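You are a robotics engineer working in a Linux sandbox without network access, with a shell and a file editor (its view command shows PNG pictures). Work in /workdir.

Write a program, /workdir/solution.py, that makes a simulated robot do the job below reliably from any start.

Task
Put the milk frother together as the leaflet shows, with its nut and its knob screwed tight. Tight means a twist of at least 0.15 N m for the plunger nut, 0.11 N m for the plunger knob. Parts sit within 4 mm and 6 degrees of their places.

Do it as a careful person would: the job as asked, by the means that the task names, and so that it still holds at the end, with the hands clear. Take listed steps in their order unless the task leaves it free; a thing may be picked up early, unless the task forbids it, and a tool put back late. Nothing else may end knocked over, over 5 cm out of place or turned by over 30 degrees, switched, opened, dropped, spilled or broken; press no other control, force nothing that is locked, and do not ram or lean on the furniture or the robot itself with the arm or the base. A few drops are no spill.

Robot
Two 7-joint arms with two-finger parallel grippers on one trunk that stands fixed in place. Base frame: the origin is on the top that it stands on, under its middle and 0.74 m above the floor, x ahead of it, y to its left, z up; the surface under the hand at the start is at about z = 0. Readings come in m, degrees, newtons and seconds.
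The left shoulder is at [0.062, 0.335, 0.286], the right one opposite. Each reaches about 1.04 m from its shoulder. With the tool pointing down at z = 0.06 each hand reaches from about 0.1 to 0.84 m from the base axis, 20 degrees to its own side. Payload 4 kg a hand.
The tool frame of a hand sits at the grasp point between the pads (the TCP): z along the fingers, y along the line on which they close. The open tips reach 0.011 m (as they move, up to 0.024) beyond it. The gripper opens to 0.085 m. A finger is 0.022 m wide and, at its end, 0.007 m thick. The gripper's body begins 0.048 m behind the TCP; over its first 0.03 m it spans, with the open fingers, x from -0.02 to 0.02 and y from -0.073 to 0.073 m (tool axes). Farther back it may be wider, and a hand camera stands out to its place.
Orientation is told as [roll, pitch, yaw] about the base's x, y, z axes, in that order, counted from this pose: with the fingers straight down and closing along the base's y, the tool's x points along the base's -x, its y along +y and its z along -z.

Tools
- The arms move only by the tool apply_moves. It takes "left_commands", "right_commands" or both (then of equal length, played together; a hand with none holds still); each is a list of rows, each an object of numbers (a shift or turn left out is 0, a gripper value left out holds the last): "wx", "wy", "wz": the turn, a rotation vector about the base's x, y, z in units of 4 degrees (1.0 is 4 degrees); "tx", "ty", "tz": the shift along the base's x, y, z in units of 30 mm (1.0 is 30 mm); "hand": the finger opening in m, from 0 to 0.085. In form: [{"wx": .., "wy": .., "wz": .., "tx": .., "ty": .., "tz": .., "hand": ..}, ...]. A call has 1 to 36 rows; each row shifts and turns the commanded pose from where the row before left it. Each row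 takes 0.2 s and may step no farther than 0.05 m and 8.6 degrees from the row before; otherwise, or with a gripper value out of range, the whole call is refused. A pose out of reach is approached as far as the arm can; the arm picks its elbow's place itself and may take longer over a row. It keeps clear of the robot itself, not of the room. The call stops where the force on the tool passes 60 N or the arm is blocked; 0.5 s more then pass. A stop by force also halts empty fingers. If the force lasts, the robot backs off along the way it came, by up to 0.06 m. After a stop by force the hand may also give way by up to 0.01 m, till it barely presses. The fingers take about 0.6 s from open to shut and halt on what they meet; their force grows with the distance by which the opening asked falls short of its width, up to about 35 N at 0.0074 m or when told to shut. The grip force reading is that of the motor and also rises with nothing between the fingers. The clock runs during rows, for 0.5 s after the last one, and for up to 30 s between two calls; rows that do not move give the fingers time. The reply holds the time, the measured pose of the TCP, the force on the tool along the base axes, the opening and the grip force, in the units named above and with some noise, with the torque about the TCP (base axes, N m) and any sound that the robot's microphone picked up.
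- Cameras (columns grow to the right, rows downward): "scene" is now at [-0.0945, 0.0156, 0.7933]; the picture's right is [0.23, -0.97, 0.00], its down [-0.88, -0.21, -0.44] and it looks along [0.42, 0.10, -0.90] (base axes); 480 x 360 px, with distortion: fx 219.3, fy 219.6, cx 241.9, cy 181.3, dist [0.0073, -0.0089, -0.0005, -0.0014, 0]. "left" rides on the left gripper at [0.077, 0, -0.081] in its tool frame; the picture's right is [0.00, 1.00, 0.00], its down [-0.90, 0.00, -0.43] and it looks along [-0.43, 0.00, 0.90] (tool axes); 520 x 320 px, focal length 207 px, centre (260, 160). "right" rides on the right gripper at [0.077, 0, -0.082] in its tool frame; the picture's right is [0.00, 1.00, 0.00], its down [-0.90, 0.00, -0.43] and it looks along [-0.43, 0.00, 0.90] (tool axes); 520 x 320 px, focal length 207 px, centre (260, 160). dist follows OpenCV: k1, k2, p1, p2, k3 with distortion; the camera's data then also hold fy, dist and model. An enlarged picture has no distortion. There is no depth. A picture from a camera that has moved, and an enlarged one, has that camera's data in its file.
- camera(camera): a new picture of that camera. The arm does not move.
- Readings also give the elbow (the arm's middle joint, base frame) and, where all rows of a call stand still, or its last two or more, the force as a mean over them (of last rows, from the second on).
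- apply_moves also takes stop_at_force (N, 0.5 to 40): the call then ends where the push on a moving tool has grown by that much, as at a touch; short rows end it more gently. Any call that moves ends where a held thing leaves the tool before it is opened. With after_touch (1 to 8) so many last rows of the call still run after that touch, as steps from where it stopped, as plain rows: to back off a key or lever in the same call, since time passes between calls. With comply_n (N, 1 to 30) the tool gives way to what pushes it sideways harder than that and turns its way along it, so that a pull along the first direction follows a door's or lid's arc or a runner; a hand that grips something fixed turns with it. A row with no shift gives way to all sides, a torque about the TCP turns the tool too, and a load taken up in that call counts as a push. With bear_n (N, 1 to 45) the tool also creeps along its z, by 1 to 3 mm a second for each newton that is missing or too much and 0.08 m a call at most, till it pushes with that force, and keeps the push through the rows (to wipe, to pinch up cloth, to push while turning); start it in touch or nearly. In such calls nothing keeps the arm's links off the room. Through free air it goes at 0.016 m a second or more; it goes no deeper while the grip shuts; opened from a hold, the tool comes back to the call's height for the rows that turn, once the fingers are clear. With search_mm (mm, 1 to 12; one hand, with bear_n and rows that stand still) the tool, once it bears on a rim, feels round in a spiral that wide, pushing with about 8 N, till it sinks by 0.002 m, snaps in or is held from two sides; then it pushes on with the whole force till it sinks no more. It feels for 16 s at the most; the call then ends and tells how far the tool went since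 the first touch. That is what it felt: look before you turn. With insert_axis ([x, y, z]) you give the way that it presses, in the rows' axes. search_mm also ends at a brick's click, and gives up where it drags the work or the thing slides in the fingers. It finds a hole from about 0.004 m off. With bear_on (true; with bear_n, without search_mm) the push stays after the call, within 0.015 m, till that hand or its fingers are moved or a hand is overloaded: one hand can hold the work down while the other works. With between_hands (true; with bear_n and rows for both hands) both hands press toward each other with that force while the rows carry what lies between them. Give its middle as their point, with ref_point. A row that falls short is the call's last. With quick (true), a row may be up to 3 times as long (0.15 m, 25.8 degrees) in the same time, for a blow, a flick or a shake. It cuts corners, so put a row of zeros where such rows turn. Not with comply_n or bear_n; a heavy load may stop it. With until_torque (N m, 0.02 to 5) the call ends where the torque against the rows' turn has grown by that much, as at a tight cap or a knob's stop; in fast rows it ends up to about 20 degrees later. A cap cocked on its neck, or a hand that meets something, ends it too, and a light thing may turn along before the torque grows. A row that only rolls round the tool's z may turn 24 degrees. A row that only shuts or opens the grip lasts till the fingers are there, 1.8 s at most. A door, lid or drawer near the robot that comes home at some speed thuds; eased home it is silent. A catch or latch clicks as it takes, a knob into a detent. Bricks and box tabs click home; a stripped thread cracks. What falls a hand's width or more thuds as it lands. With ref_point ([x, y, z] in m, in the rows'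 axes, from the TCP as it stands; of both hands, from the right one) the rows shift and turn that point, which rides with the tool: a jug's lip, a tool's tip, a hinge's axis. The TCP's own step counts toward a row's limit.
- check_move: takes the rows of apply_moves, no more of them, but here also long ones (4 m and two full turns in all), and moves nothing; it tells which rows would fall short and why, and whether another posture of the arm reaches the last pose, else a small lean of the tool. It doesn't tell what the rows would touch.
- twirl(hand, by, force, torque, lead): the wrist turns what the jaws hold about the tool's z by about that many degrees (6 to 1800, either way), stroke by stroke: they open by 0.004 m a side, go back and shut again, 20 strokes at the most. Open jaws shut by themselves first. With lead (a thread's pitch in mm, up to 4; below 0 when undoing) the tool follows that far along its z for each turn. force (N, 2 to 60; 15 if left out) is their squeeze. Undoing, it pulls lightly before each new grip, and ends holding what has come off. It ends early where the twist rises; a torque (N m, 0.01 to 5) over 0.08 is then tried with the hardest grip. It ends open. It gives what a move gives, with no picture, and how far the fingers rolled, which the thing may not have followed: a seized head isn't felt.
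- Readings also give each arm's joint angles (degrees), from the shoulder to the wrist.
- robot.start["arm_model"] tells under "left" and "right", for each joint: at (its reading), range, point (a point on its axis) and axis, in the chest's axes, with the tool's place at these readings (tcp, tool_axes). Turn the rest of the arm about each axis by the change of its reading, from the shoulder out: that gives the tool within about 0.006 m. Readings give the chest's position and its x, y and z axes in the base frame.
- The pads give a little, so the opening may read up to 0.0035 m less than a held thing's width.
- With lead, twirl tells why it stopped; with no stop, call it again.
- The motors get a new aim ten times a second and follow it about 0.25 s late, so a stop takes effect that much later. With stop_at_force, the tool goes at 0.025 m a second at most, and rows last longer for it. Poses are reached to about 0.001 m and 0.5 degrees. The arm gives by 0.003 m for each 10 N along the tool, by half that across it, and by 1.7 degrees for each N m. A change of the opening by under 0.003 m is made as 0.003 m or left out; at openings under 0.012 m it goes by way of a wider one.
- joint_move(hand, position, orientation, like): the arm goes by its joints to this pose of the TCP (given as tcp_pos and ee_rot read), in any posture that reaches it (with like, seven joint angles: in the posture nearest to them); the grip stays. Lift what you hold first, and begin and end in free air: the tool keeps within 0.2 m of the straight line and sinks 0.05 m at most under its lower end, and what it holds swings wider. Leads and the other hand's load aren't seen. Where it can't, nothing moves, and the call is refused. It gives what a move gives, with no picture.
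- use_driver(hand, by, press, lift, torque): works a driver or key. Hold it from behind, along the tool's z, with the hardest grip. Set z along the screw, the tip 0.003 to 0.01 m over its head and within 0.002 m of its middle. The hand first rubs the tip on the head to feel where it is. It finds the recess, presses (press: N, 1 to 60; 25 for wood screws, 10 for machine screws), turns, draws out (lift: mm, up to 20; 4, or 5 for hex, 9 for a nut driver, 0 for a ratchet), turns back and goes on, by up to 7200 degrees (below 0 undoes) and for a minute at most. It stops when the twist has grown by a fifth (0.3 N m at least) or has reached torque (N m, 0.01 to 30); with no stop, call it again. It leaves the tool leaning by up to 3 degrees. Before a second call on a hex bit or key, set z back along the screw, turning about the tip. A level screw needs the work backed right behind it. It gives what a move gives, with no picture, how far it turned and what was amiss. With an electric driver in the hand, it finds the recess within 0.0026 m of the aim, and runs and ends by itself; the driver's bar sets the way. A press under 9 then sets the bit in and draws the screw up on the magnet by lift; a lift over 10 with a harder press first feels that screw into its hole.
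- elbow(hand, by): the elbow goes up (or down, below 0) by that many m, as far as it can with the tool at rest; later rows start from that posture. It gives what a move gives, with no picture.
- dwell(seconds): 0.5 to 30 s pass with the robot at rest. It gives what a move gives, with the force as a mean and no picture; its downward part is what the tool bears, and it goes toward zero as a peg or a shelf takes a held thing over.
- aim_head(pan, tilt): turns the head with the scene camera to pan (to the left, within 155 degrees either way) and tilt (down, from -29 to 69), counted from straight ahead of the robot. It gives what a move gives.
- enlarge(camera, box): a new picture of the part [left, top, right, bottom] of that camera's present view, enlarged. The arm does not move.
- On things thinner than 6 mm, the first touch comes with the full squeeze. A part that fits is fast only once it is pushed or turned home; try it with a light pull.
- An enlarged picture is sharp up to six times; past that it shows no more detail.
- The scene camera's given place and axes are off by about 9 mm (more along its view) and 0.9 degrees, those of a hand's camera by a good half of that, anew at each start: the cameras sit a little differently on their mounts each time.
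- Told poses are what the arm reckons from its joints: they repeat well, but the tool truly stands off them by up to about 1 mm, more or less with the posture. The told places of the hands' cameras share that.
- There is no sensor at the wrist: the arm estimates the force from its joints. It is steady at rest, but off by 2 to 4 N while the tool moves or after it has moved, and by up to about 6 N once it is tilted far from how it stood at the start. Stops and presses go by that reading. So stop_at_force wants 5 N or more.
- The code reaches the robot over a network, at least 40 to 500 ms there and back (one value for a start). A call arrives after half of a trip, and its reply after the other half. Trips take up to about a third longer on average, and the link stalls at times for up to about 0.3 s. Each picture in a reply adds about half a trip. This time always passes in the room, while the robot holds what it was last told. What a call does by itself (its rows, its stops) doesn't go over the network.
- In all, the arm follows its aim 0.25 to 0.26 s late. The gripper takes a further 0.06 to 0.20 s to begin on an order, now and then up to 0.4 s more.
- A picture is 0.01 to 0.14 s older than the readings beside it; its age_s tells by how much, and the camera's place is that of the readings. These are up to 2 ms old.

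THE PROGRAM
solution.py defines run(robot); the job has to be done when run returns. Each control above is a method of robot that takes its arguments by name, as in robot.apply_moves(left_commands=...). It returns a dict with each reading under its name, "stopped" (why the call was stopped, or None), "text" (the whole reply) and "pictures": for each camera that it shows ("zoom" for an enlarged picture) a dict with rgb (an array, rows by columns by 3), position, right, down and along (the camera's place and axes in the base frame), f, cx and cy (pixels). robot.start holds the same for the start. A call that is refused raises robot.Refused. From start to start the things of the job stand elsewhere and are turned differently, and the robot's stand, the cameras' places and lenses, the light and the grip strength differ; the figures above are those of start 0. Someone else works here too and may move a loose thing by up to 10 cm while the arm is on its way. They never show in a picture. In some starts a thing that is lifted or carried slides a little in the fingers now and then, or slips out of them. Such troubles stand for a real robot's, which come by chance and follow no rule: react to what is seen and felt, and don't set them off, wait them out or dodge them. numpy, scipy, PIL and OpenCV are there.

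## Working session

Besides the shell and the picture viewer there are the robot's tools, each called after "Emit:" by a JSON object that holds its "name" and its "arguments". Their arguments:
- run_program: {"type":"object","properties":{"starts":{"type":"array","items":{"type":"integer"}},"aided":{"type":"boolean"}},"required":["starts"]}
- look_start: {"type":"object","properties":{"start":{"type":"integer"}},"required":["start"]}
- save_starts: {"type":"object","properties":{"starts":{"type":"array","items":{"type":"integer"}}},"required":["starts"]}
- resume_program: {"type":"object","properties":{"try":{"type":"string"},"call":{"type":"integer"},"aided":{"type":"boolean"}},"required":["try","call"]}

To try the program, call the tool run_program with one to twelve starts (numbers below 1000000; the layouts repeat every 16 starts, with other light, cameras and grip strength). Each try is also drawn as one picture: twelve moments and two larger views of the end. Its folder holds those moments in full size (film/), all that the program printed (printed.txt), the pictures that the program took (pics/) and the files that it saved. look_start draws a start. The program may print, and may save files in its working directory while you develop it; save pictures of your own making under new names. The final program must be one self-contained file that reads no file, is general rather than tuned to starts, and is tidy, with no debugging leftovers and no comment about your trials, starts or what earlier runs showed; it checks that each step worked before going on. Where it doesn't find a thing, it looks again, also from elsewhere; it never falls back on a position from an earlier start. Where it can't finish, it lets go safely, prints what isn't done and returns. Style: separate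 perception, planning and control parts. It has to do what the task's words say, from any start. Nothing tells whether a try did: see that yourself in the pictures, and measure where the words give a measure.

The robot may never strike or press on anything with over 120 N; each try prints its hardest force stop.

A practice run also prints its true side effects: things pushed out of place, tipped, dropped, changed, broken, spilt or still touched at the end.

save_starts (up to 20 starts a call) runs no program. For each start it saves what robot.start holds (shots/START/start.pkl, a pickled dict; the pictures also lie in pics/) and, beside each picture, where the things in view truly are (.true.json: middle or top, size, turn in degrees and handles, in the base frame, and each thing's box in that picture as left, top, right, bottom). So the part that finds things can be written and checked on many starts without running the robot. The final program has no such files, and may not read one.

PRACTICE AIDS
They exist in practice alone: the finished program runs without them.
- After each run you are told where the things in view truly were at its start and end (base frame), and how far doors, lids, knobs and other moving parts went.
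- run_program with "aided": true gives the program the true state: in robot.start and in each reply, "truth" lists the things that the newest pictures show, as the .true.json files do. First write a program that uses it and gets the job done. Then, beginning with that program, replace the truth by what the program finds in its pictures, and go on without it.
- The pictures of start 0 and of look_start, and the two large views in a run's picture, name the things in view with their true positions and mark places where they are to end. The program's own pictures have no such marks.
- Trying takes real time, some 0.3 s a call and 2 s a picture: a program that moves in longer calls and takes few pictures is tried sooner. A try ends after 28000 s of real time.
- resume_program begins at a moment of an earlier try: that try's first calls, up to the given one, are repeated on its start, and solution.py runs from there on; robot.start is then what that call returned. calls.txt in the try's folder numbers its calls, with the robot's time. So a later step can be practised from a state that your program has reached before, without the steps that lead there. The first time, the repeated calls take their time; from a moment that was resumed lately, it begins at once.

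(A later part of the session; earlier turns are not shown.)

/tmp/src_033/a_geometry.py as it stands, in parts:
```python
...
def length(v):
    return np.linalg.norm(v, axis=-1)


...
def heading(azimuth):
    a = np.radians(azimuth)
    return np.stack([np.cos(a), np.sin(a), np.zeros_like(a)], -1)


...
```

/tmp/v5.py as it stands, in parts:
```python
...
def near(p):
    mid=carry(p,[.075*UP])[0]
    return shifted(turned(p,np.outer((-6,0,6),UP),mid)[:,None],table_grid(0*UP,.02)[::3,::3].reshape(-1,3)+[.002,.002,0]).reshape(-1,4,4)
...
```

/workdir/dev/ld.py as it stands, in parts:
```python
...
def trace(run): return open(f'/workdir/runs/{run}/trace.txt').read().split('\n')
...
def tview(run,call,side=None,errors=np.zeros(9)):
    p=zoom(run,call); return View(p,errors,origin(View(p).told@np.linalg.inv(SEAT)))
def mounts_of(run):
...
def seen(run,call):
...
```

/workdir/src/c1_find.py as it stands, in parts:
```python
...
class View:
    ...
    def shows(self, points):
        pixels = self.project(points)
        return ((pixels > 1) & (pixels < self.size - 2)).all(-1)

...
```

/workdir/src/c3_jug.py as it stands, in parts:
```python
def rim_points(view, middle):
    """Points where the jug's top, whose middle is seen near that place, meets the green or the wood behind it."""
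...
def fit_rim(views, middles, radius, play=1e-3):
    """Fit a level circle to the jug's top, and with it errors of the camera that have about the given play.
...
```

```bash
cd /workdir; cat src/f_lookout.py; cat /tmp/r4.py
```

```text
# ======================================================================================
# Looking: the cameras keep the scene up to date
# ======================================================================================

# The share of an outline that a picture has to bear out: of a bare circle, a part in the open, a part on the rod.
CLEAR, SURE, FAINT = 0.5, 0.4, 0.22
CAMERA_PLAY = np.array([5, 5, 5, 0.5, 0.5, 0.5, 0.2, 0.2, 0])       # the usual size of a hand camera's errors


class Lookout:
    def __init__(self, rig):
        self.rig, self.scene = rig, rig.scene
        self.leads = {name: [] for name in PARTS if name != LOADED}     # of loose parts: (score, middle)
        self.misses = []        # (name, place) where a close look found nothing
        self.lost = set()       # the parts that have left the hand unseen
        self.sides = []         # the arms whose cameras are calibrated

    def middle(self, name):
        return carry(self.scene.things[name], [PARTS[name].middle * UP])[0]

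    def know(self, name, place):
        self.scene.things[name] = place
        self.leads[name] = [(1.0, self.middle(name))]

    def forget(self, name):
        """A part no longer lies where it did."""
        self.leads.pop(name, None)
        self.scene.things.pop(name, None)
        if name == LOADED:
            self.scene.things.pop(PLUNGER, None)

    def doubt(self, name):
        """A part is not where it was thought to be."""
        middle = self.middle(name)
        self.misses.append((name, middle))
        self.leads[name] = [lead for lead in self.leads[name] if length(lead[1] - middle) > 0.02]
        del self.scene.things[name]
        self.follow_leads(name)

    def follow_leads(self, name):
        """Take a part to be where it was seen best."""
        if not self.leads[name]:
            self.scene.things.pop(name, None)
            return
        middle = max(self.leads[name], key=lambda lead: lead[0])[1]
        if name not in self.scene.things or length((middle - self.middle(name)) * FLAT) > 0.012:
            self.scene.things[name] = upright(middle * FLAT + self.scene.ground(middle) * UP)

    def in_sight(self, view, name, middle):
        """Whether neither the robot nor another thing stands between the camera and a part at that place."""
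        line = np.c_[middle + np.linspace(0, 0.8, 50)[:, None] * (view.eye - middle), np.zeros(50)]
        return gap(line, self.rig.balls()) > 0 and (name == JUG or self.scene.room_to_things(line, (name,)) > 0)

    def glance(self, camera, point, span):
        """Look round a point for all the loose parts. The jug, once measured, is left to closer looks."""
        view = camera.look(point, span)
        grid = table_grid(point, 0.7 * span)
        for name, leads in self.leads.items():
            if name == JUG and len(self.sides) == len(SIDES):
                continue
            for index, (score, middle) in enumerate(leads):
                searched = np.abs(middle - point)[:2].max() < 0.7 * span - 0.05 and view.shows(middle)
                if searched and self.in_sight(view, name, middle):
                    leads[index] = (score / 2, middle)
            for score, middle in sightings(view, PARTS[name], grid):
                score *= 1 if self.in_sight(view, name, middle) else 0.4
                score *= 0.3 ** sum(length(middle - miss) < 0.02 for missed, miss in self.misses if missed == name)
                if self.scene.off_board(middle) < 0.25 and (name == JUG or self.scene.backdrop.depth(middle) < 0.02):
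                    leads.append((score, middle))
            leads[:] = [lead for lead in leads if lead[0] > (0.04 if name == PLUNGER else 0.1)]
            self.follow_leads(name)
        if PLUNGER in self.leads and not self.well_seen(PLUNGER):
            self.see_toppled(view, grid)

    def scan(self):
        for point in carry(self.scene.board.place, [(along, 0, 0) for along in (0, -0.27, 0.27)]):
            self.glance(self.rig.head, point, 0.45)

    def survey(self):
        """Find the board and the parts with the head's camera, turning the head where need be."""
        for pan in (None, 20, -20, 60, -60):
            if pan is not None:
                self.rig.link.call('aim_head', pan=pan, tilt=60)
            view = self.rig.head.look()
            try:
                board = Board(view)
            except Trouble:
                continue
            feet = [(*arm.chain.foot, 0.13) for arm in self.rig.arms.values()]
            self.scene.lay_out(board, Backdrop(view, board), np.r_[feet, self.rig.balls()])
            self.scan()
            return
        raise Trouble('the board is not in view')

    def visit(self, point, height=0.33):
        """Look at a place with whichever hand gets there best."""
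        plan = self.rig.planner.look(self.sides or SIDES, point, height)
        if plan is None or not self.rig.make_room(plan):
            return None
        arm = self.rig.start(plan, 'look round')
        self.glance(arm.camera, point, 0.35)
        return arm

    def well_seen(self, name):
        return any(score > PARTS[name].plain for score, _ in self.leads[name])

    def check_lead(self, name):
        """Go and look at the place where a part is thought to be."""
        arm = self.visit(self.middle(name) * FLAT)
        if name in self.scene.things and not self.well_seen(name):
            if arm is None or name == JUG:
                self.doubt(name)
            else:
                self.inspect(arm, name)

    def whereabouts(self, name):
        """Where a loose part is; while that is in doubt, the head and then the hands search the table."""
        if not self.well_seen(name):
            self.scan()
        places = [(0, 0), (0.25, 0), (-0.25, 0), (0, -0.2), (0.3, -0.2), (-0.3, -0.2), (0.42, 0.1), (-0.42, 0.1)]
        for point in carry(self.scene.board.place, np.c_[places, np.zeros(len(places))]):
            if name in self.scene.things and not self.well_seen(name):
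                self.check_lead(name)
            if self.well_seen(name):
                return self.scene.things[name]
            self.visit(point)
        self.misses = [miss for miss in self.misses if miss[0] != name]
        if name in self.lost:
            self.lose(name)
        raise Trouble(f'the {name} is nowhere to be seen')

    def peer(self):
        """Look down into the jug with an empty hand; return its arm."""
        for _ in range(3):
            arm = self.rig.begin(self.rig.planner.peer(self.sides), 'look into the jug')
            if self.see_jug(arm):
                return arm
        raise Trouble('the jug does not stay in its place')

    def lose(self, name):
        """A part has left the hand. Unless it is in its place in the jug, it has to be searched for."""
        self.forget(name)
        self.lost.add(name)
        self.leads[name] = []
        with suppress(Trouble):
            if self.in_place(self.peer(), name):
                del self.leads[name]

    def inspect(self, arm, name):
        """Look closely at a loose part; tell whether it is there."""
        part, middle = PARTS[name], self.middle(name)
        if name != PLUNGER or not self.toppled():
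            view = arm.camera.look(middle, 2 * part.radius + 0.04)
            seen = [view.slide(seen, middle[2]) for _, seen in sightings(view, part, table_grid(middle, 0.04))]
            for guess in seen[:2] + [middle]:
                place, score = lying_place(view, name, guess, self.scene.things[name])
                if score > SURE:
                    self.know(name, place)
                    return True
        if name == PLUNGER and self.see_toppled(arm.camera.look(middle, 0.34), table_grid(middle, 0.2)):
            return True
        self.doubt(name)
        return False

    def toppled(self):
        return PLUNGER in self.scene.things and self.scene.things[PLUNGER][2, 2] < 0

    def see_toppled(self, view, grid):
        """Tell whether the plunger is seen lying on its side, about as it was seen before or else anywhere."""
        known = ways_near(self.scene.things[PLUNGER]) if self.toppled() else []
        for guesses, enough in ((known, SURE), (ways_to_topple(view, grid), (SURE + FAINT) / 2)):
            if len(guesses):
                places, scores = fit([view], TOPPLED, guesses, np.diag([0.003, 0.003, 0.001]), 1.5, 0.004)
                if scores.max() > enough:
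                    self.know(PLUNGER, places[np.argmax(scores)])
                    return True
        return False

    def jug_in(self, view, near, reach):
        """The foot of the jug, if that is seen within reach of a place, and whether the lid is on it."""
        rims = [view.slide(seen, self.scene.ground(seen) + RIM_HEIGHT)
                for _, seen in sightings(view, JUG_TOP, table_grid(near, reach))[:3]]
        for rim in [near + RIM_HEIGHT * UP] + rims:
            foot, lidded, share = jug_place(view, rim)
            if share > CLEAR:
                return foot, lidded
        return None, False

    def calibrate(self, side):
        """Find the errors of a hand's camera, from pictures of the jug's rim."""
        for _ in range(4):
            before = origin(self.whereabouts(JUG))
            plan = self.rig.planner.calibration(side)
            arm = self.rig.begin(plan, 'look at the jug')
            arm.grip(0.085)
            self.glance(arm.camera, before + 0.05 * UP, 0.3)
            shift = origin(self.whereabouts(JUG)) - before
            if length(shift) > 0.035 or length(origin(arm.pose) - origin(plan.stations[0])) > 0.01:
                continue
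            rim, views, middles = before + shift + RIM_HEIGHT * UP, [], []
            for station in plan.stations:
                arm.go(shifted(station, shift))
                views.append(arm.camera.look(rim, 0.16))
                seen = sightings(views[-1], JUG_TOP, table_grid(rim, 0.05))
                middles.append(views[-1].slide(seen[0][1], rim[2]) if seen else rim)
            errors, rim, misses = fit_rim(views, middles, PARTS[JUG].radius, CAMERA_PLAY)
            if all(share_within(miss, 0.0015) > CLEAR for miss in misses):
                arm.camera.errors = errors
                for view in views:
                    view.camera = corrected(view.told, errors, view.tcp)
                foot = rim - RIM_HEIGHT * UP
                self.know(JUG, pose(foot, rotation(handle_bearing(views, foot) * UP)))
                self.sides.append(side)
                return
        raise Trouble(f'the {side} camera did not get a good view of the jug')

    def correct_survey(self, jug):
        """Shift the board and the leaflet by what the head's camera was off at the jug."""
        shift = (origin(self.scene.things[JUG]) - jug) * FLAT
        if length(shift) < 0.035:
            self.scene.board.place = self.scene.backdrop.place = shifted(self.scene.board.place, shift)

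    def see_jug(self, arm):
        """Look at the jug from close above; tell whether it stands near where it was thought to."""
        jug = self.scene.things[JUG]
        for span in (0.17, 0.4):
            view = arm.camera.look(origin(jug) + RIM_HEIGHT * UP, span)
            foot, _ = self.jug_in(view, origin(jug), span / 2)
            if foot is not None:
                moved = length(foot - origin(jug)) > 0.01
                frame = rotation(handle_bearing([view], foot) * UP) if moved else jug[:3, :3]
                self.know(JUG, pose(foot, frame))
                if PLUNGER not in self.leads and PLUNGER in self.scene.things:
                    self.scene.things[PLUNGER] = shifted(self.scene.things[PLUNGER], foot - origin(jug))
                return not moved
        raise Trouble('the jug is not in view')

    def see_rod(self, arm, foot):
        """The foot of the plunger, told by its tip, when it stands near that place."""
        view = arm.camera.look(foot + ROD_LENGTH * UP, 0.03)
        foot, score = standing_place([view], ROD_END, foot, 0.005, 0)
        if score < SURE:
            raise Trouble('the tip of the rod is not in view')
        return foot

    def see_rod_in_jug(self, arm):
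        foot = self.see_rod(arm, origin(self.scene.things[JUG]) + JUG_FLOOR * UP)
        self.scene.things[PLUNGER] = upright(foot)
        return foot

    def in_place(self, arm, name):
        """Whether a part is where it belongs in the jug, for a hand that looks straight down into that."""
        if name == KNOB:
            return self.see_knob(arm) is not None
        try:
            foot = self.see_rod_in_jug(arm)
        except Trouble:
            return False
        if name in (PLUNGER, LOADED):
            return True
        seat = foot + SEATS[name] * UP
        view = arm.camera.look(seat, 0.11)
        if name == LID:
            return self.jug_in(view, origin(self.scene.things[JUG]), 0.02)[1]
        heights = [0] if name == NUT else np.arange(0, 0.07, 0.01)
        return any(colour_round_rod(view, seat + height * UP) == PARTS[name].colour for height in heights)

    def see_from_side(self, arm, name, near, across, along):
        """Where a part on the rod is, for a hand that looks from the side."""
        part = PARTS[name]
        view = arm.camera.look(near + part.middle * UP, 2 * part.radius + 0.01)
        seen, score = standing_place([view], part, near, across, along, behind_fingers(arm.pose, arm.opening, view.eye))
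        if score < FAINT:
            raise Trouble(f'the {name} is not in view on the rod')
        return seen

    def nut_gap(self, arm, sieve):
        nut = self.see_from_side(arm, NUT, sieve + (SEATS[NUT] - SEATS[FINE] + NUT_THREAD / 2) * UP, 0.002, 0.004)
        return nut[2] - sieve[2] - (SEATS[NUT] - SEATS[FINE])

    def see_mesh(self, arm, foot):
        """How the fine sieve is turned on the plunger that stands there."""
        middle = foot + (SEATS[FINE] + PARTS[FINE].disc / 2) * UP
        return mesh_bearing(arm.camera.look(middle, 0.075), middle)

    def see_knob(self, arm):
        """Where the knob is on the rod, or None."""
        near = origin(self.scene.things[PLUNGER]) + (SEATS[KNOB] + 0.003) * UP
        view = arm.camera.look(near + PARTS[KNOB].middle * UP, 0.05)
        knob, score = standing_place([view], PARTS[KNOB], near, 0.001, 0.004)
        return knob if score > SURE else None

    def see_knob_round(self, arm, near):
        """The same from two sides, while the wrist goes back round the knob."""
        views = []
        for wrist in (0, -WRIST_END):
            arm.wind_to(wrist)
            views.append(arm.camera.look(near + PARTS[KNOB].middle * UP, 0.05))
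        knob, score = standing_place(views, PARTS[KNOB], near, 0.002, 0.002)
        return knob if score > SURE else None

    def see_grasp(self, arm, part, grasp):
        """The pose in the tool frame of a held part that had this one."""
        tool = arm.pose
        if arm.holds(part):
            view = arm.camera.look(carry(tool @ grasp, [part.middle * UP])[0], 2 * part.radius + 0.02)
            place, score = held_place(view, part, tool @ grasp, tool, arm.opening)
            if score > SURE:
                return np.linalg.inv(tool) @ place
        raise Trouble(f'the {part.name} is not in the hand as it should be')


exec(open('/workdir/dev/ld.py').read())
np.set_printoptions(precision=2,suppress=True,linewidth=200)
R=[]; ims=[]
for run in sorted(f.split('/')[-2] for f in glob.glob(f'/workdir/runs/{sys.argv[1]}/trace.txt')):
    L=trace(run); done=set(); lidz=0; jug=None; cal=0
    for i,l in enumerate(L):
        m=re.search(r'\* truth frother lid \[(.*?)\]',l)
        if m: lidz=eval(m.group(1))[2]
        m=re.search(r'\* truth frother jug (\[.*?\]) (\S+)',l)
        if m: jug=np.array(eval(m.group(1)))-.019*heading(float(m.group(2))+90)
        if 'attempt put the plunger into' in l: cal=1
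        m=re.search(r'^ *(\d+) .* (rim|standing lid) \[',l)
        if not(m and cal) or int(m.group(1)) in done: continue
        c=int(m.group(1)); done.add(c); v=seen(run,c); near=np.r_[jug[:2],.115]
        if not v.shows(near): continue
        a=[]
        for radius,rise in ((.039,0),(.041,.0025)):
            _,mid,ms=fit_rim([v],[v.slide(near,.115+rise)],radius); a.append(share_within(ms[0],.0005))
        s=sightings(v,JUG_TOP,table_grid(near+[.03,-.02,0],.12)); rank=[k for k,(sc,p) in enumerate(s) if length((p-near)[:2])<.006]
        false=max([jug_place(v,v.slide(p,.115))[2] for sc,p in s[:4] if length((p-near)[:2])>.015]+[0])
        off=[jug_place(v,near+d*heading(np.random.rand()*360)) for d in (.004,.007,.012)]
        bad=max([o[2] for o in off if length((o[0]-near)[:2])>.0045]+[0])
        on=abs(lidz-.121)<.002; R.append((on,a[0],a[1],rank[0] if rank else 9,false,bad))
        if a[on]<.62 or a[1-on]>.45 or not rank or rank[0] or false>.35 or bad>.35:
            print(run,c,on,np.array(a),rank,'false %.2f bad %.2f'%(false,bad)); ims.append(bgr(v,'%s %d'%(run[9:],c))); dots(ims[-1],v.project(rim_points(v,near)))
R=np.array(R,float)
for on in (0,1):
    r=R[R[:,0]==on]; print(on,len(r),'\n',np.percentile(r[:,1:],(0,5,50,95,100),axis=0).T)
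if ims: sheet(ims[:16],4,sc=.9)
```

View /workdir/dev/m.png

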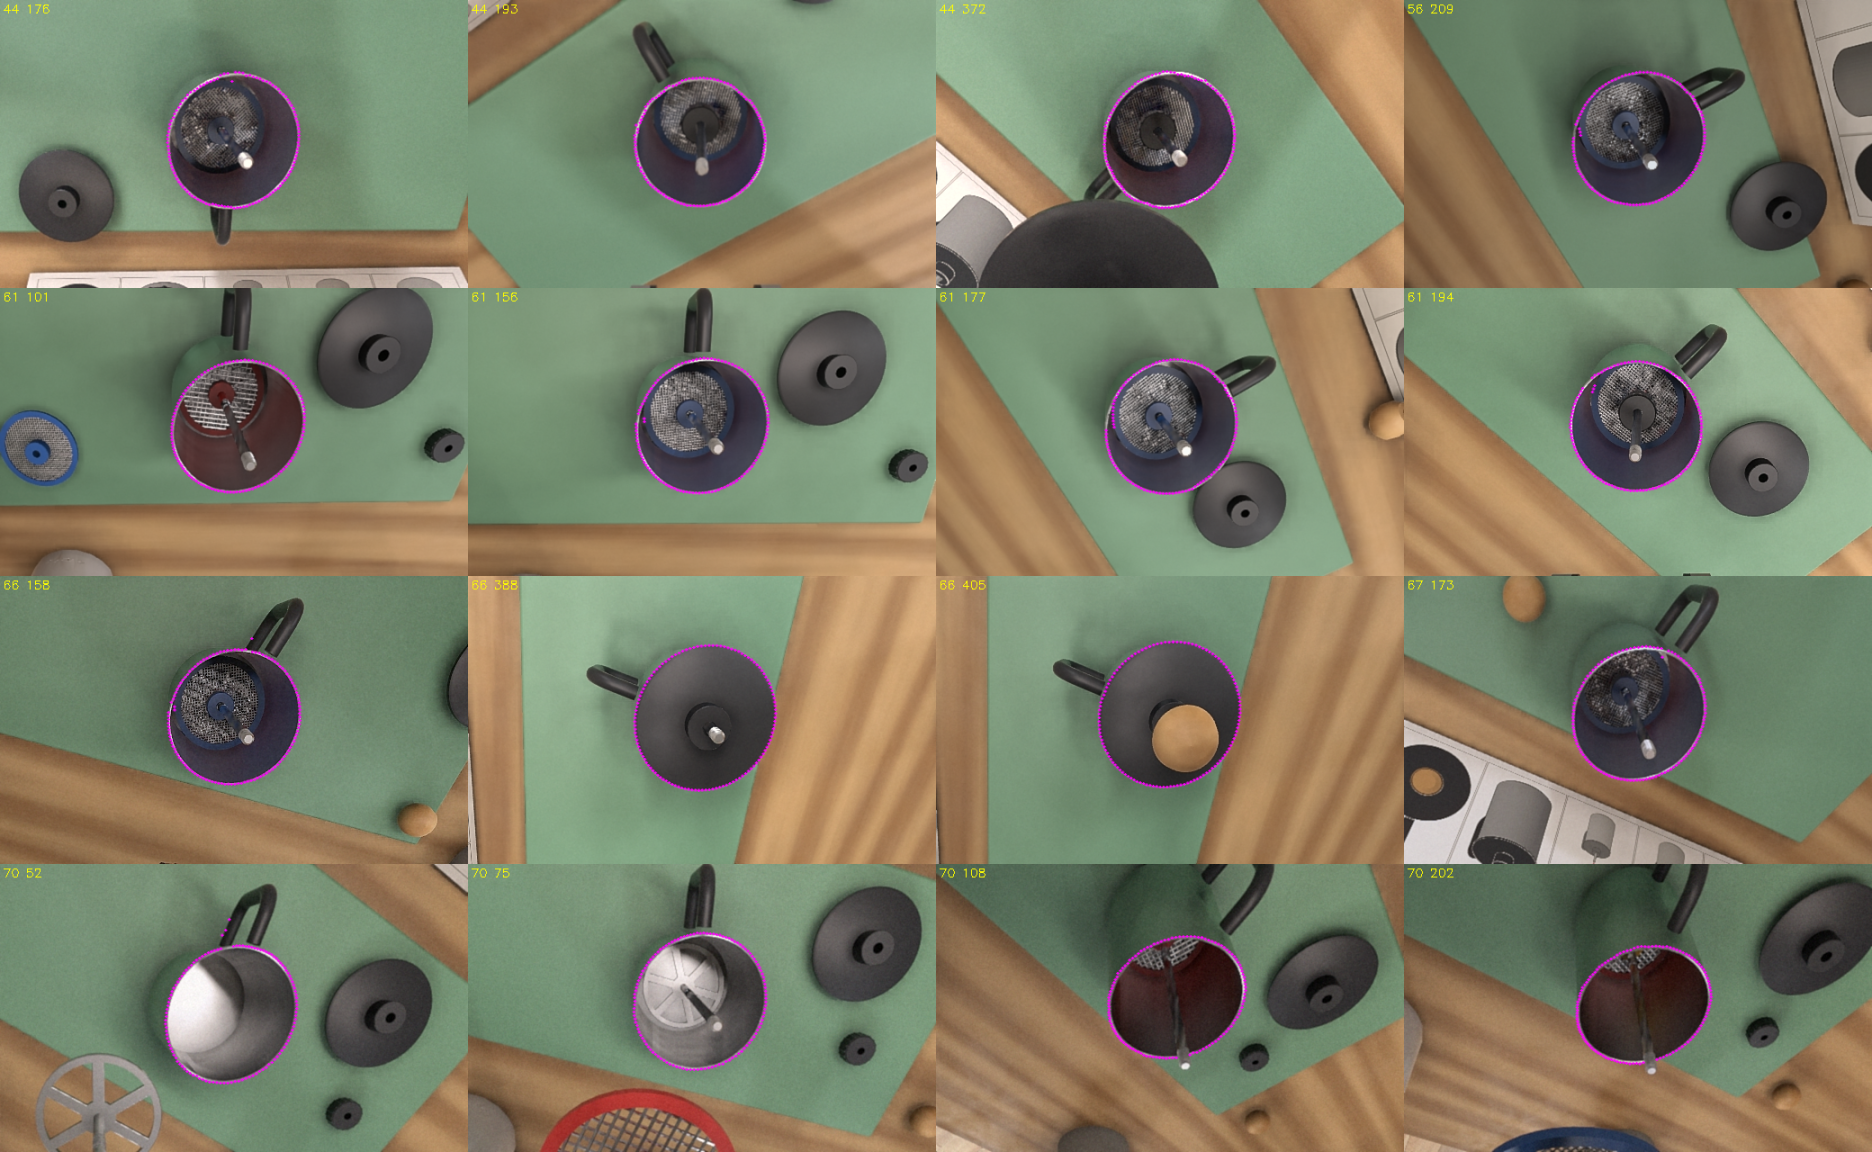

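```bash
cd /workdir; cat src/b_parts.py src/c1_find.py; cat dev/ld.py
```

```text
# The parts. Each has its own frame: the origin in the middle of its underside, z along its bore.

JUG, PLUNGER, COARSE, SPACER = 'jug', 'plunger', 'coarse sieve', 'spacer'
FINE, NUT, LID, KNOB = 'fine sieve', 'nut', 'lid', 'knob'
LOADED = 'plunger with its sieves'


@dataclass(frozen=True)
class Part:
    name: str
    drums: tuple            # cylinders that hold it: radius, bottom, top
    rings: tuple            # what tells it from afar: kind of surface, radius, height, whether it is there
    middle: float           # the height at which those rings place it
    plain: float            # the score from which those rings leave no doubt
    profile: tuple          # its outline from the bottom up: radius, height
    marks: tuple            # circles on its faces: radius, height, which way the face looks
    grip: float = 0.0       # height of the middle of the stretch that the pads take
    reach: float = 0.0      # how far the fingertips may go below that
    width: float = 0.0      # its width there
    disc: float = 0.0       # top of the disc that the fingertips stay above
    lean: float = 4.0       # how far the hand may lean from its axis to fit it, or to right it
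    tilts: tuple = ()       # at which it may come to rest, other than upright
    drops: tuple = (0, 10, 20, 30)      # tilts at which it may be put down
    slant: float = 66.0     # how far from the vertical the hand may be to put it down
    fallen: dict = None     # what differs for taking it when it has fallen over
    reversible: bool = False

    @property
    def radius(self):
        return max(drum[0] for drum in self.drums)

    @property
    def colour(self):
        return self.rings[0][0]

    def as_it_lies(self, place):
        return replace(self, **self.fallen) if self.fallen and angle(place[:3, 2], UP) > 45 else self


def sieve(name, colour):
    """One that lies on its hub is taken across its rim, turned on edge and let fall the right way up."""
    return Part(name, drums=((0.034, 0, 0.004), (0.010, 0.004, 0.011)),
                rings=((colour, 0.031, 0.004, True), (colour, 0.006, 0.010, True), (colour, 0.042, 0, False)),
                middle=0.004, plain=0.55,
                profile=((0.0338, 0), (0.0338, 0.0034), (0.0098, 0.0034), (0.0098, 0.0107)),
                marks=((0.0288, 0.0034, 1), (0.0032, 0.011, 1), (0.0288, 0, -1), (0.0098, 0, -1), (0.0032, 0, -1)),
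                grip=0.0075, reach=0.0025, width=0.020, disc=0.004, lean=37, tilts=(14, 166, 180),
                fallen=dict(grip=0.002, width=0.0676, disc=0, lean=127, drops=(55, 60, 65, 70, 180)))


def collar(name, colour, radius, height, chamfer, reach):
    return Part(name, drums=((radius, 0, height),),
                rings=((colour, 0.6 * radius, height / 2, True), ('ground', radius + 0.009, height / 2, True)),
                middle=height / 2, plain=0.75,
                profile=((radius - chamfer, 0), (radius, chamfer), (radius, height - chamfer),
                         (radius - chamfer, height)),
                marks=((0.0033, 0, -1), (0.0033, height, 1)),
                grip=height / 2, reach=reach, width=2 * radius, lean=37, tilts=(20, 40, 65, 90), reversible=True)


PARTS = {part.name: part for part in (
    Part(JUG, drums=((0.039, 0, 0.105),),
         rings=(('grey', 0.018, 0.105, True), ('grey', 0.033, 0.105, True), ('gleam', 0.0385, 0.105, True),
                ('gleam', 0.032, 0.105, False), ('ground', 0.046, 0.105, True)),
         middle=0.105, plain=0.28, profile=(), marks=()),
    Part(PLUNGER, drums=((0.033, 0, 0.004), (0.003, 0.004, 0.150)),
         rings=(('grey', 0.031, 0.004, True), ('gleam', 0.031, 0.004, True), ('grey', 0.004, 0.004, True),
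                ('ground', 0.022, 0.004, True), ('ground', 0.039, 0.004, True)),
         middle=0.004, plain=0.35, profile=((0.0327, 0), (0.0327, 0.003)), marks=((0.02885, 0.003, 1),),
         grip=0.136, reach=0.014, width=0.006, lean=25,
         fallen=dict(grip=0.09, reach=0.006, lean=95, slant=106, drops=(0, 10, 20, 101))),
    Part(LOADED, drums=((0.034, 0, 0.030), (0.013, 0.030, 0.057), (0.003, 0.057, 0.150)),
         rings=(('blue', 0.031, 0.029, True), ('blue', 0.042, 0.029, False), ('blue', 0.006, 0.029, False)),
         middle=0.029, plain=0.55, profile=((0.0338, 0.026), (0.0338, 0.0294)), marks=((0.0288, 0.0294, 1),),
         grip=0.136, reach=0.014, width=0.006, lean=12),
    sieve(COARSE, 'red'),
    collar(SPACER, 'yellow', 0.009, 0.011, chamfer=0.0006, reach=0.0035),
    sieve(FINE, 'blue'),
    collar(NUT, 'black', 0.0128, 0.014, chamfer=0.001, reach=0.0045),
    Part(LID, drums=((0.036, 0, 0.008), (0.041, 0.008, 0.011), (0.012, 0.011, 0.027)),
         rings=(('black', 0.012, 0.011, True), ('black', 0.024, 0.011, True), ('black', 0.034, 0.011, True),
                ('gleam', 0.042, 0.011, False), ('ground', 0.048, 0.011, True)),
         middle=0.011, plain=0.65, profile=((0.041, 0.008), (0.041, 0.0108), (0.0117, 0.0145), (0.0117, 0.0265)),
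         marks=((0.0038, 0.027, 1),), grip=0.021, reach=0.0055, width=0.024, disc=0.0145, lean=37, tilts=(14,)),
    Part(KNOB, drums=((0.015, 0, 0.026),), rings=(('wood', 0.004, 0.011, True), ('wood', 0.010, 0.011, True)),
         middle=0.012, plain=0.48,
         profile=((0.009, 0), (0.0135, 0.0048), (0.015, 0.012), (0.0135, 0.020), (0.0085, 0.0248), (0.0005, 0.026)),
         marks=((0.0033, 0, -1),), grip=0.012, reach=0.008, width=0.030, tilts=(47, 78, 101, 136, 172),
         drops=(0, 10, 20, 30, 60, 90)))}
ROD_END = replace(PARTS[PLUNGER], middle=0.150, profile=((0.003, 0.138), (0.003, 0.148), (0.002, 0.150)), marks=())
TOPPLED = replace(PARTS[PLUNGER], middle=0.075, profile=PARTS[PLUNGER].profile + ((0.003, 0.003), (0.003, 0.150)))
JUG_TOP = replace(PARTS[JUG], rings=tuple(('ground', radius, 0.105, radius > 0.04) for radius in (0.02, 0.034, 0.047)))
ROD_LENGTH = 0.150
SEATS = {COARSE: 0.004, SPACER: 0.015, FINE: 0.026, NUT: 0.037, LID: 0.093, KNOB: 0.139}     # up the plunger
NUT_THREAD = 0.006          # how far above its seat the nut meets its thread
MESH_PITCH = 0.0019         # of the fine sieve
BOARD_TOP = 0.010
JUG_FLOOR = 0.004
RIM_HEIGHT = 0.105
HANDLE = (0.056, 0.022, 0.015, 0.100)       # distance from the jug's axis, radius, bottom, top

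# ======================================================================================
# Perception
# ======================================================================================

# Colours, as the logarithms of red over green and of blue over green.
HUES = {'grey': (0.04, -0.01), 'green': (-0.19, -0.20), 'wood': (0.25, -0.33),
        'red': (0.62, -0.03), 'yellow': (0.28, -0.85), 'blue': (-0.25, 0.36)}
CELL = 0.002                # of the maps that show the table from above


def hues(rgb):
    logs = np.log(rgb + 4)
    return logs[..., ::2] - logs[..., 1:2]


def white_balanced(rgb):
    """The picture without its colour cast; most of any picture is grey, green or wood."""
    off = hues(cv2.blur(rgb, (5, 5))[::6, ::6]).reshape(-1, 1, 2) - np.float32(list(HUES.values())[:3])
    red, blue = np.median(off[np.arange(len(off)), length(off).argmin(1)], 0)
    return rgb * np.exp(np.float32([-red, 0, -blue]))


def corrected(camera, errors, tcp):
    """A camera's true pose. The errors are its shift (mm) and turn on the hand, then the slant of the hand."""
    return turned(camera, errors[6:], tcp) @ pose(errors[:3] / 1000, rotation(errors[3:6]))


class View:
    """A picture with its camera."""

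    def __init__(self, picture, errors=np.zeros(9), tcp=np.zeros(3)):
        self.told, self.tcp = pose(picture['position'], axes(picture['along'], picture['right'])), tcp
        self.camera = corrected(self.told, errors, tcp)
        self.rgb = white_balanced(np.asarray(picture['rgb'], np.float32))
        self.focal, self.centre = picture['f'], np.array([picture['cx'], picture['cy']])
        self.size = np.array(self.rgb.shape[1::-1])
        self.blurs = {}

    @property
    def eye(self):
        return origin(self.camera)

    def project(self, points):
        local = (points - self.eye) @ self.camera[:3, :3]
        return self.centre + self.focal * local[..., :2] / np.maximum(local[..., 2:], 1e-3)

    def shows(self, points):
        pixels = self.project(points)
        return ((pixels > 1) & (pixels < self.size - 2)).all(-1)

    def sample(self, image, points, outside=cv2.BORDER_CONSTANT):
        """The values of an image of this view at points in space."""
        pixels = self.project(points).reshape(-1, 2).astype(np.float32)
        padded = np.resize(pixels, (len(pixels) // 1024 + 1, 1024, 2))
        values = cv2.remap(image, padded, None, cv2.INTER_LINEAR, borderMode=outside)
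        return values.reshape(-1, *image.shape[2:])[:len(pixels)].reshape(points.shape[:-1] + image.shape[2:])

    def blurred(self, width):
        width = max(0.8, round(float(width) * 2) / 2)
        if width not in self.blurs:
            self.blurs[width] = cv2.GaussianBlur(self.rgb, (0, 0), width)
        return self.blurs[width]

    def slide(self, point, height):
        """The point at that height which is seen in the same place."""
        return self.eye + (point - self.eye) * ((height - self.eye[2]) / (point[..., 2] - self.eye[2]))[..., None]

    @cached_property
    def kinds(self):
        """For each kind of surface, how much each pixel looks like it (0 to 1)."""
        logs = np.log(self.blurred(0.8) + 4)
        nearness = -np.sum((hues(self.blurred(0.8))[..., None, :] - np.float32(list(HUES.values()))) ** 2, -1) / 0.02
        shares = np.exp(nearness - nearness.max(-1, keepdims=True))
        kinds = dict(zip(HUES, np.moveaxis(shares / shares.sum(-1, keepdims=True), -1, 0).copy()))
        kinds['ground'] = kinds['green'] + kinds['wood']
        light = logs.max(-1)
        usual = np.average(light, weights=kinds['ground'] + 1e-6)
        kinds['black'] = kinds['grey'] * np.clip((usual - light - 0.05) / 0.3, 0, 1)
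        lines = cv2.morphologyEx(logs.min(-1), cv2.MORPH_TOPHAT, np.ones((9, 9), np.uint8))
        kinds['gleam'] = cv2.dilate(np.clip(lines / 0.25, 0, 1), np.ones((2, 2), np.uint8))
        return {kind: np.float32(image) for kind, image in kinds.items()}


def table_grid(middle, half_width, frame=np.eye(3)):
    steps = np.arange(-half_width, half_width, CELL)
    return middle * FLAT + steps[:, None, None] * frame[:, 0] + steps[None, :, None] * frame[:, 1]


def ring_mean(image, radius):
    size = int(radius / CELL) + 2
    rows, columns = np.mgrid[-size:size + 1, -size:size + 1]
    ring = np.clip(1 - np.abs(np.hypot(rows, columns) - radius / CELL), 0, None)
    return cv2.filter2D(image, -1, np.float32(ring / ring.sum()), borderType=cv2.BORDER_CONSTANT)


def line_mean(image, bearing, aside):
    ends = (np.outer((-0.06, 0.06), heading(bearing)) + aside * heading(bearing + 90))[:, 1::-1] / CELL
    line = cv2.line(np.zeros((71, 71), np.float32), *np.int32(np.round(35 + ends)).tolist(), 1)
    return cv2.filter2D(image, -1, line / line.sum(), borderType=cv2.BORDER_CONSTANT)


def roundness(view, centres, radius):
    """How well the picture shows the outline of a ball at each of these places."""
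    sight = np.swapaxes(axes(centres - view.eye, view.camera[:3, 0]), -1, -2)
    outward, along = (heading(np.arange(start, start + 360, 18)) @ sight for start in (0, 90))
    outline, contrasts = centres[..., None, :] + radius * outward, []
    for way in (outward, along):
        before, after = (view.sample(view.blurred(0.8), outline + step * way, cv2.BORDER_REPLICATE)
                         for step in (-0.0013, 0.0013))
        contrasts.append(length(after - before) / (before.mean(-1) + 20))
    across, along = contrasts
    return np.mean((across - along) / (across + along + 0.05), -1)


def sightings(view, part, grid):
    """Where on the table a part may be, as (score, the middle of the part), best first."""
    scores = np.ones(grid.shape[:2], np.float32)
    for kind, radius, height, wanted in part.rings:
        seen = view.sample(view.kinds[kind], grid + (height + BOARD_TOP / 2) * UP)
        share = np.clip(ring_mean(seen, radius), 0, 1)
        scores *= share if wanted else 1 - share
    middles = grid + (part.middle + BOARD_TOP / 2) * UP
    if part.name == KNOB:
        scores[scores < 0.4] = 0
        scores[scores > 0] *= roundness(view, middles[scores > 0], part.radius)
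    smooth = cv2.GaussianBlur(scores, (0, 0), 1.5) if part.reversible else scores
    peaks = np.argwhere((smooth == cv2.dilate(smooth, np.ones((15, 15), np.uint8))) & (scores > 0.03))
    found = [(float(scores[row, column]), middles[row, column]) for row, column in peaks]
    return sorted(found, key=lambda sighting: -sighting[0])[:8]


class Board:
    """The green board: x along it, y towards the back of the table."""

    def __init__(self, view):
        grid = table_grid(np.array([0.35, 0.0, 0.0]), 0.7) + BOARD_TOP * UP
        green = cv2.morphologyEx(np.uint8(view.sample(view.kinds['green'], grid) > 0.5),
                                 cv2.MORPH_OPEN, np.ones((9, 9), np.uint8))
        count, labels, stats, _ = cv2.connectedComponentsWithStats(cv2.dilate(green, np.ones((21, 21), np.uint8)))
        if count < 2:
            raise Trouble('the board is not in view')
        points = grid[(labels == 1 + stats[1:, cv2.CC_STAT_AREA].argmax()) & (green > 0)] * FLAT
        frames = rotation(np.arange(-180, 0, 0.5)[:, None] * UP)
        low, high = np.percentile(points[::5] @ frames, (0.3, 99.7), axis=1)
        spans = (high - low)[:, :2]
        best = np.argmin(spans.prod(-1) + (spans[:, 0] < spans[:, 1]))
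        self.place = pose(frames[best] @ (low + high)[best] / 2, frames[best])
        self.half_size = spans[best] / 2


class Backdrop:
    """Where the free table ends behind the board: at the leaflet's foot, or else at the wall."""

    HALF_WIDTH = 0.6

    def __init__(self, view, board):
        self.place = board.place
        grid = table_grid(origin(board.place), self.HALF_WIDTH, board.place[:3, :3])
        covered = cv2.medianBlur(np.uint8(view.sample(1 - view.kinds['ground'], grid) > 0.5), 25)
        self.bare = grid[::5, ::5][covered[::5, ::5] == 0]
        covered = cv2.morphologyEx(covered, cv2.MORPH_OPEN, np.ones((55, 21), np.uint8))
        behind = np.arange(covered.shape[1]) * CELL - self.HALF_WIDTH
        feet = np.where(covered & (behind > board.half_size[1]), behind, self.HALF_WIDTH).min(1)
        self.feet = cv2.erode(feet[None], np.ones((1, 41), np.uint8))[0]

    def depth(self, points):
        """How far points are behind that line."""
        local = (points[..., :3] - origin(self.place)) @ self.place[:3, :2]
        return local[..., 1] - np.interp((local[..., 0] + self.HALF_WIDTH) / CELL,
                                         np.arange(len(self.feet)), self.feet)


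import glob,pickle,sys,time
exec(''.join(open(f).read() for f in sorted(glob.glob('/workdir/src/[a-g]*.py')))+open('/workdir/dev/stub.py').read())
def recs(pattern='02[14]*'):
    for f in sorted(glob.glob(f'/workdir/runs/{pattern}/rec.pkl')): yield f.split('/')[-2],pickle.load(open(f,'rb'))
def truth_of(r):
    sc=Scene(); use_truth(sc,list(r['truth'].values())); return sc
def sheet(ims,n,out='/workdir/dev/m.png',sc=1):
    ims=[cv2.resize(i,None,fx=sc,fy=sc,interpolation=cv2.INTER_AREA) if sc!=1 else i for i in ims]
    h=max(i.shape[0] for i in ims); w=max(i.shape[1] for i in ims)
    ims=[np.pad(i,((0,h-i.shape[0]),(0,w-i.shape[1]),(0,0))) for i in ims]
    while len(ims)%n: ims.append(ims[0]*0)
    cv2.imwrite(out,np.vstack([np.hstack(ims[i:i+n]) for i in range(0,len(ims),n)]))
def bgr(v,text=''):
    im=np.ascontiguousarray(v.rgb[:,:,::-1]).clip(0,255).astype(np.uint8); cv2.putText(im,text,(3,14),0,.45,(0,255,255),1); return im
def dots(im,px,c=(255,0,255),r=1):
    for p in np.reshape(px,(-1,2)):
        if np.abs(p).max()<5000: cv2.circle(im,(int(round(p[0]*16)),int(round(p[1]*16))),int(r*16),c,-1,cv2.LINE_AA,4)
def mounts(name,rec):
    import os
    f=f'/tmp/mount_{name}.pkl'
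    if os.path.exists(f): return pickle.load(open(f,'rb'))
    M={}
    for side in('left','right'):
        cal=[r for r in rec if r['tag']=='cal' and r['cam']==side]
        if len(cal)<5: continue
        views=[View(r['picture']) for r in cal]; jug=truth_of(cal[0]).things[JUG]; tp=origin(jug)
        mid=[v.slide(sightings(v,JUG,table_grid(tp,.09))[0][1],.115) for v in views]
        m,c,sh=fit_rim(views,mid,np.repeat([5,.6],3)); M[side]=m
        views=[View(r['picture'],m) for r in cal]
        print(name,side,(origin(m)*1e3).round(1),((c-tp)*1e3).round(1),round(sh,2),[int((handle_bearing(v,c-.105*UP)-np.degrees(np.arctan2(jug[1,0],jug[0,0]))+180)%360-180) for v in [views]])
    pickle.dump(M,open(f,'wb')); return M
import json,re
def pic(run,n,name='zoom'):
    b=f'/workdir/runs/{run}/pics/%03d_{name}'%n; d=json.load(open(b+'.json')); d['rgb']=cv2.imread(b+'.png')[:,:,::-1]
    return d
def first_truth(run):
    T={}
    for l in open(f'/workdir/runs/{run}/trace.txt'):
        m=re.search(r'\* truth (.*?) (\[.*?\]) (\S+) (\[.*\])',l)
        if m and m.group(1) not in T: T[m.group(1)]=dict(name=m.group(1),centre=eval(m.group(2)),yaw=float(m.group(3)),size=eval(m.group(4)))
    return T
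def zoom(run,call):
    calls=[int(l.split()[0]) for l in open(f'/workdir/runs/{run}/calls.txt') if l.split()[-1]=='enlarge']
    pics=sorted(int(f.split('/')[-1].split('_')[0]) for f in glob.glob(f'/workdir/runs/{run}/pics/*_zoom.json'))
    return pic(run,pics[calls.index(call)])
def trace(run): return open(f'/workdir/runs/{run}/trace.txt').read().split('\n')
def vec(s): return np.array(s.split(),float)/1000
_M={}
SEAT=pose([.077,0,-.081],axes(np.array([-.43,0,.9]),np.array([0,1.,0])))
def tview(run,call,side=None,errors=np.zeros(9)):
    p=zoom(run,call); return View(p,errors,origin(View(p).told@np.linalg.inv(SEAT)))
def mounts_of(run):
    "the hand cameras' mounts, worked out again from the calibration pictures"
    if run not in _M:
        calls=[int(l.split()[0]) for l in open(f'/workdir/runs/{run}/calls.txt') if l.split()[-1]=='enlarge']; M={}; side=None
        for l in trace(run):
            m=re.search(r'> calibrate (\w+)',l)
            if m: side=m.group(1)
            m=re.search(r'^ *(\d+) .* rim \[(.*?)\] share',l)
            if m and side:
                k=calls.index(int(m.group(1))); views=[tview(run,c,side) for c in calls[k-(5 if int(run[:3])>32 else 4):k+1]]; rim=vec(m.group(2))
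                mids=[([v.slide(s,rim[2]) for _,s in sightings(v,JUG_TOP,table_grid(rim,.05))]+[rim])[0] for v in views]
                M[side]=fit_rim(views,mids,.039,CAMERA_PLAY*(np.arange(9)<(9 if int(run[:3])>32 else 6)))[0]; side=None
        _M[run]=M
    return _M[run]
def seen(run,call):
    "the view of that call, with its mount; the side is taken from the last trace line that names one"
    side=None
    for l in trace(run):
        if l[:4].strip().isdigit() and int(l[:4])>=call: break
        m=re.search(r'> (?:see_\w+|inspect|nut_gap) (left|right)',l)
        if m: side=m.group(1)
    return tview(run,call,side,mounts_of(run)[side])
```

```bash
cd /workdir; cat > /tmp/r5.py <<'EOF'
exec(open('/workdir/dev/ld.py').read())
D=[]
for run in sorted(f.split('/')[-2] for f in glob.glob(f'/workdir/runs/{sys.argv[1]}/trace.txt')):
    L=trace(run); done=set(); lidz=0; jug=None; cal=0
    for i,l in enumerate(L):
        m=re.search(r'\* truth frother lid \[(.*?)\]',l)
        if m: lidz=eval(m.group(1))[2]
        m=re.search(r'\* truth frother jug (\[.*?\]) (\S+)',l)
        if m: jug=np.array(eval(m.group(1)))-.019*heading(float(m.group(2))+90)
        if 'attempt put the plunger into' in l: cal=1
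        m=re.search(r'^ *(\d+) .* (rim|standing lid) \[',l)
        if not(m and cal) or int(m.group(1)) in done: continue
        c=int(m.group(1)); done.add(c); v=seen(run,c); near=np.r_[jug[:2],.115]
        if not v.shows(near): continue
        side=None
        for l2 in L:
            if l2[:4].strip().isdigit() and int(l2[:4])>=c: break
            m=re.search(r'> (?:see_\w+|inspect|nut_gap) (left|right)',l2)
            if m: side=m.group(1)
        D.append(dict(run=run,call=c,near=near,on=abs(lidz-.121)<.002,errors=mounts_of(run)[side]))
pickle.dump(D,open('/tmp/rims.pkl','wb')); print(len(D))
EOF
time python3 /tmp/r5.py '03[23]*'
cat > /tmp/r6.py <<'EOF'
exec(open('/workdir/dev/ld.py').read())
np.set_printoptions(precision=2,suppress=True,linewidth=200)
R=[]
for d in pickle.load(open('/tmp/rims.pkl','rb')):
    v=tview(d['run'],d['call'],None,d['errors']); near=d['near']
    _,mid,ms=fit_rim([v],[near],.040)
    p=rim_points(v,near)
    f=least_squares(lambda x:(length(p[:,:2]*1000-x[:2])-x[2])/.2,np.r_[near[:2]*1000,40],loss='soft_l1')
    r=length(p[:,:2]*1000-f.x[:2])-f.x[2]
    R.append((d['on'],f.x[2],*(np.sum(abs(r)<t)/120 for t in (.5,.75,1)),length(f.x[:2]-near[:2]*1000),np.median(ms[0])*1000+40))
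R=np.array(R,float)
for on in (0,1):
    r=R[R[:,0]==on]; print(on,len(r),'\n',np.percentile(r[:,1:],(0,5,50,95,100),axis=0).T)
EOF
time python3 /tmp/r6.py
```

```text
249
0 191 
 [[38.29 38.46 38.91 39.09 39.2 ]
 [ 0.67  0.76  0.94  1.    1.  ]
 [ 0.72  0.85  0.96  1.    1.  ]
 [ 0.73  0.88  0.97  1.    1.  ]
 [ 0.1   0.35  1.    2.34  5.36]
 [37.98 38.46 39.08 39.34 39.55]]
1 58 
 [[41.02 41.25 41.38 41.49 41.53]
 [ 0.85  0.94  0.96  1.    1.  ]
 [ 0.87  0.94  0.96  1.    1.  ]
 [ 0.88  0.94  0.97  1.    1.  ]
 [ 0.07  0.3   1.04  2.94  4.54]
 [40.99 41.16 41.34 41.48 41.53]]
real	0m28.783s
user	0m28.209s
sys	0m0.715s

real	0m11.937s
user	0m12.021s
sys	0m0.084s
```

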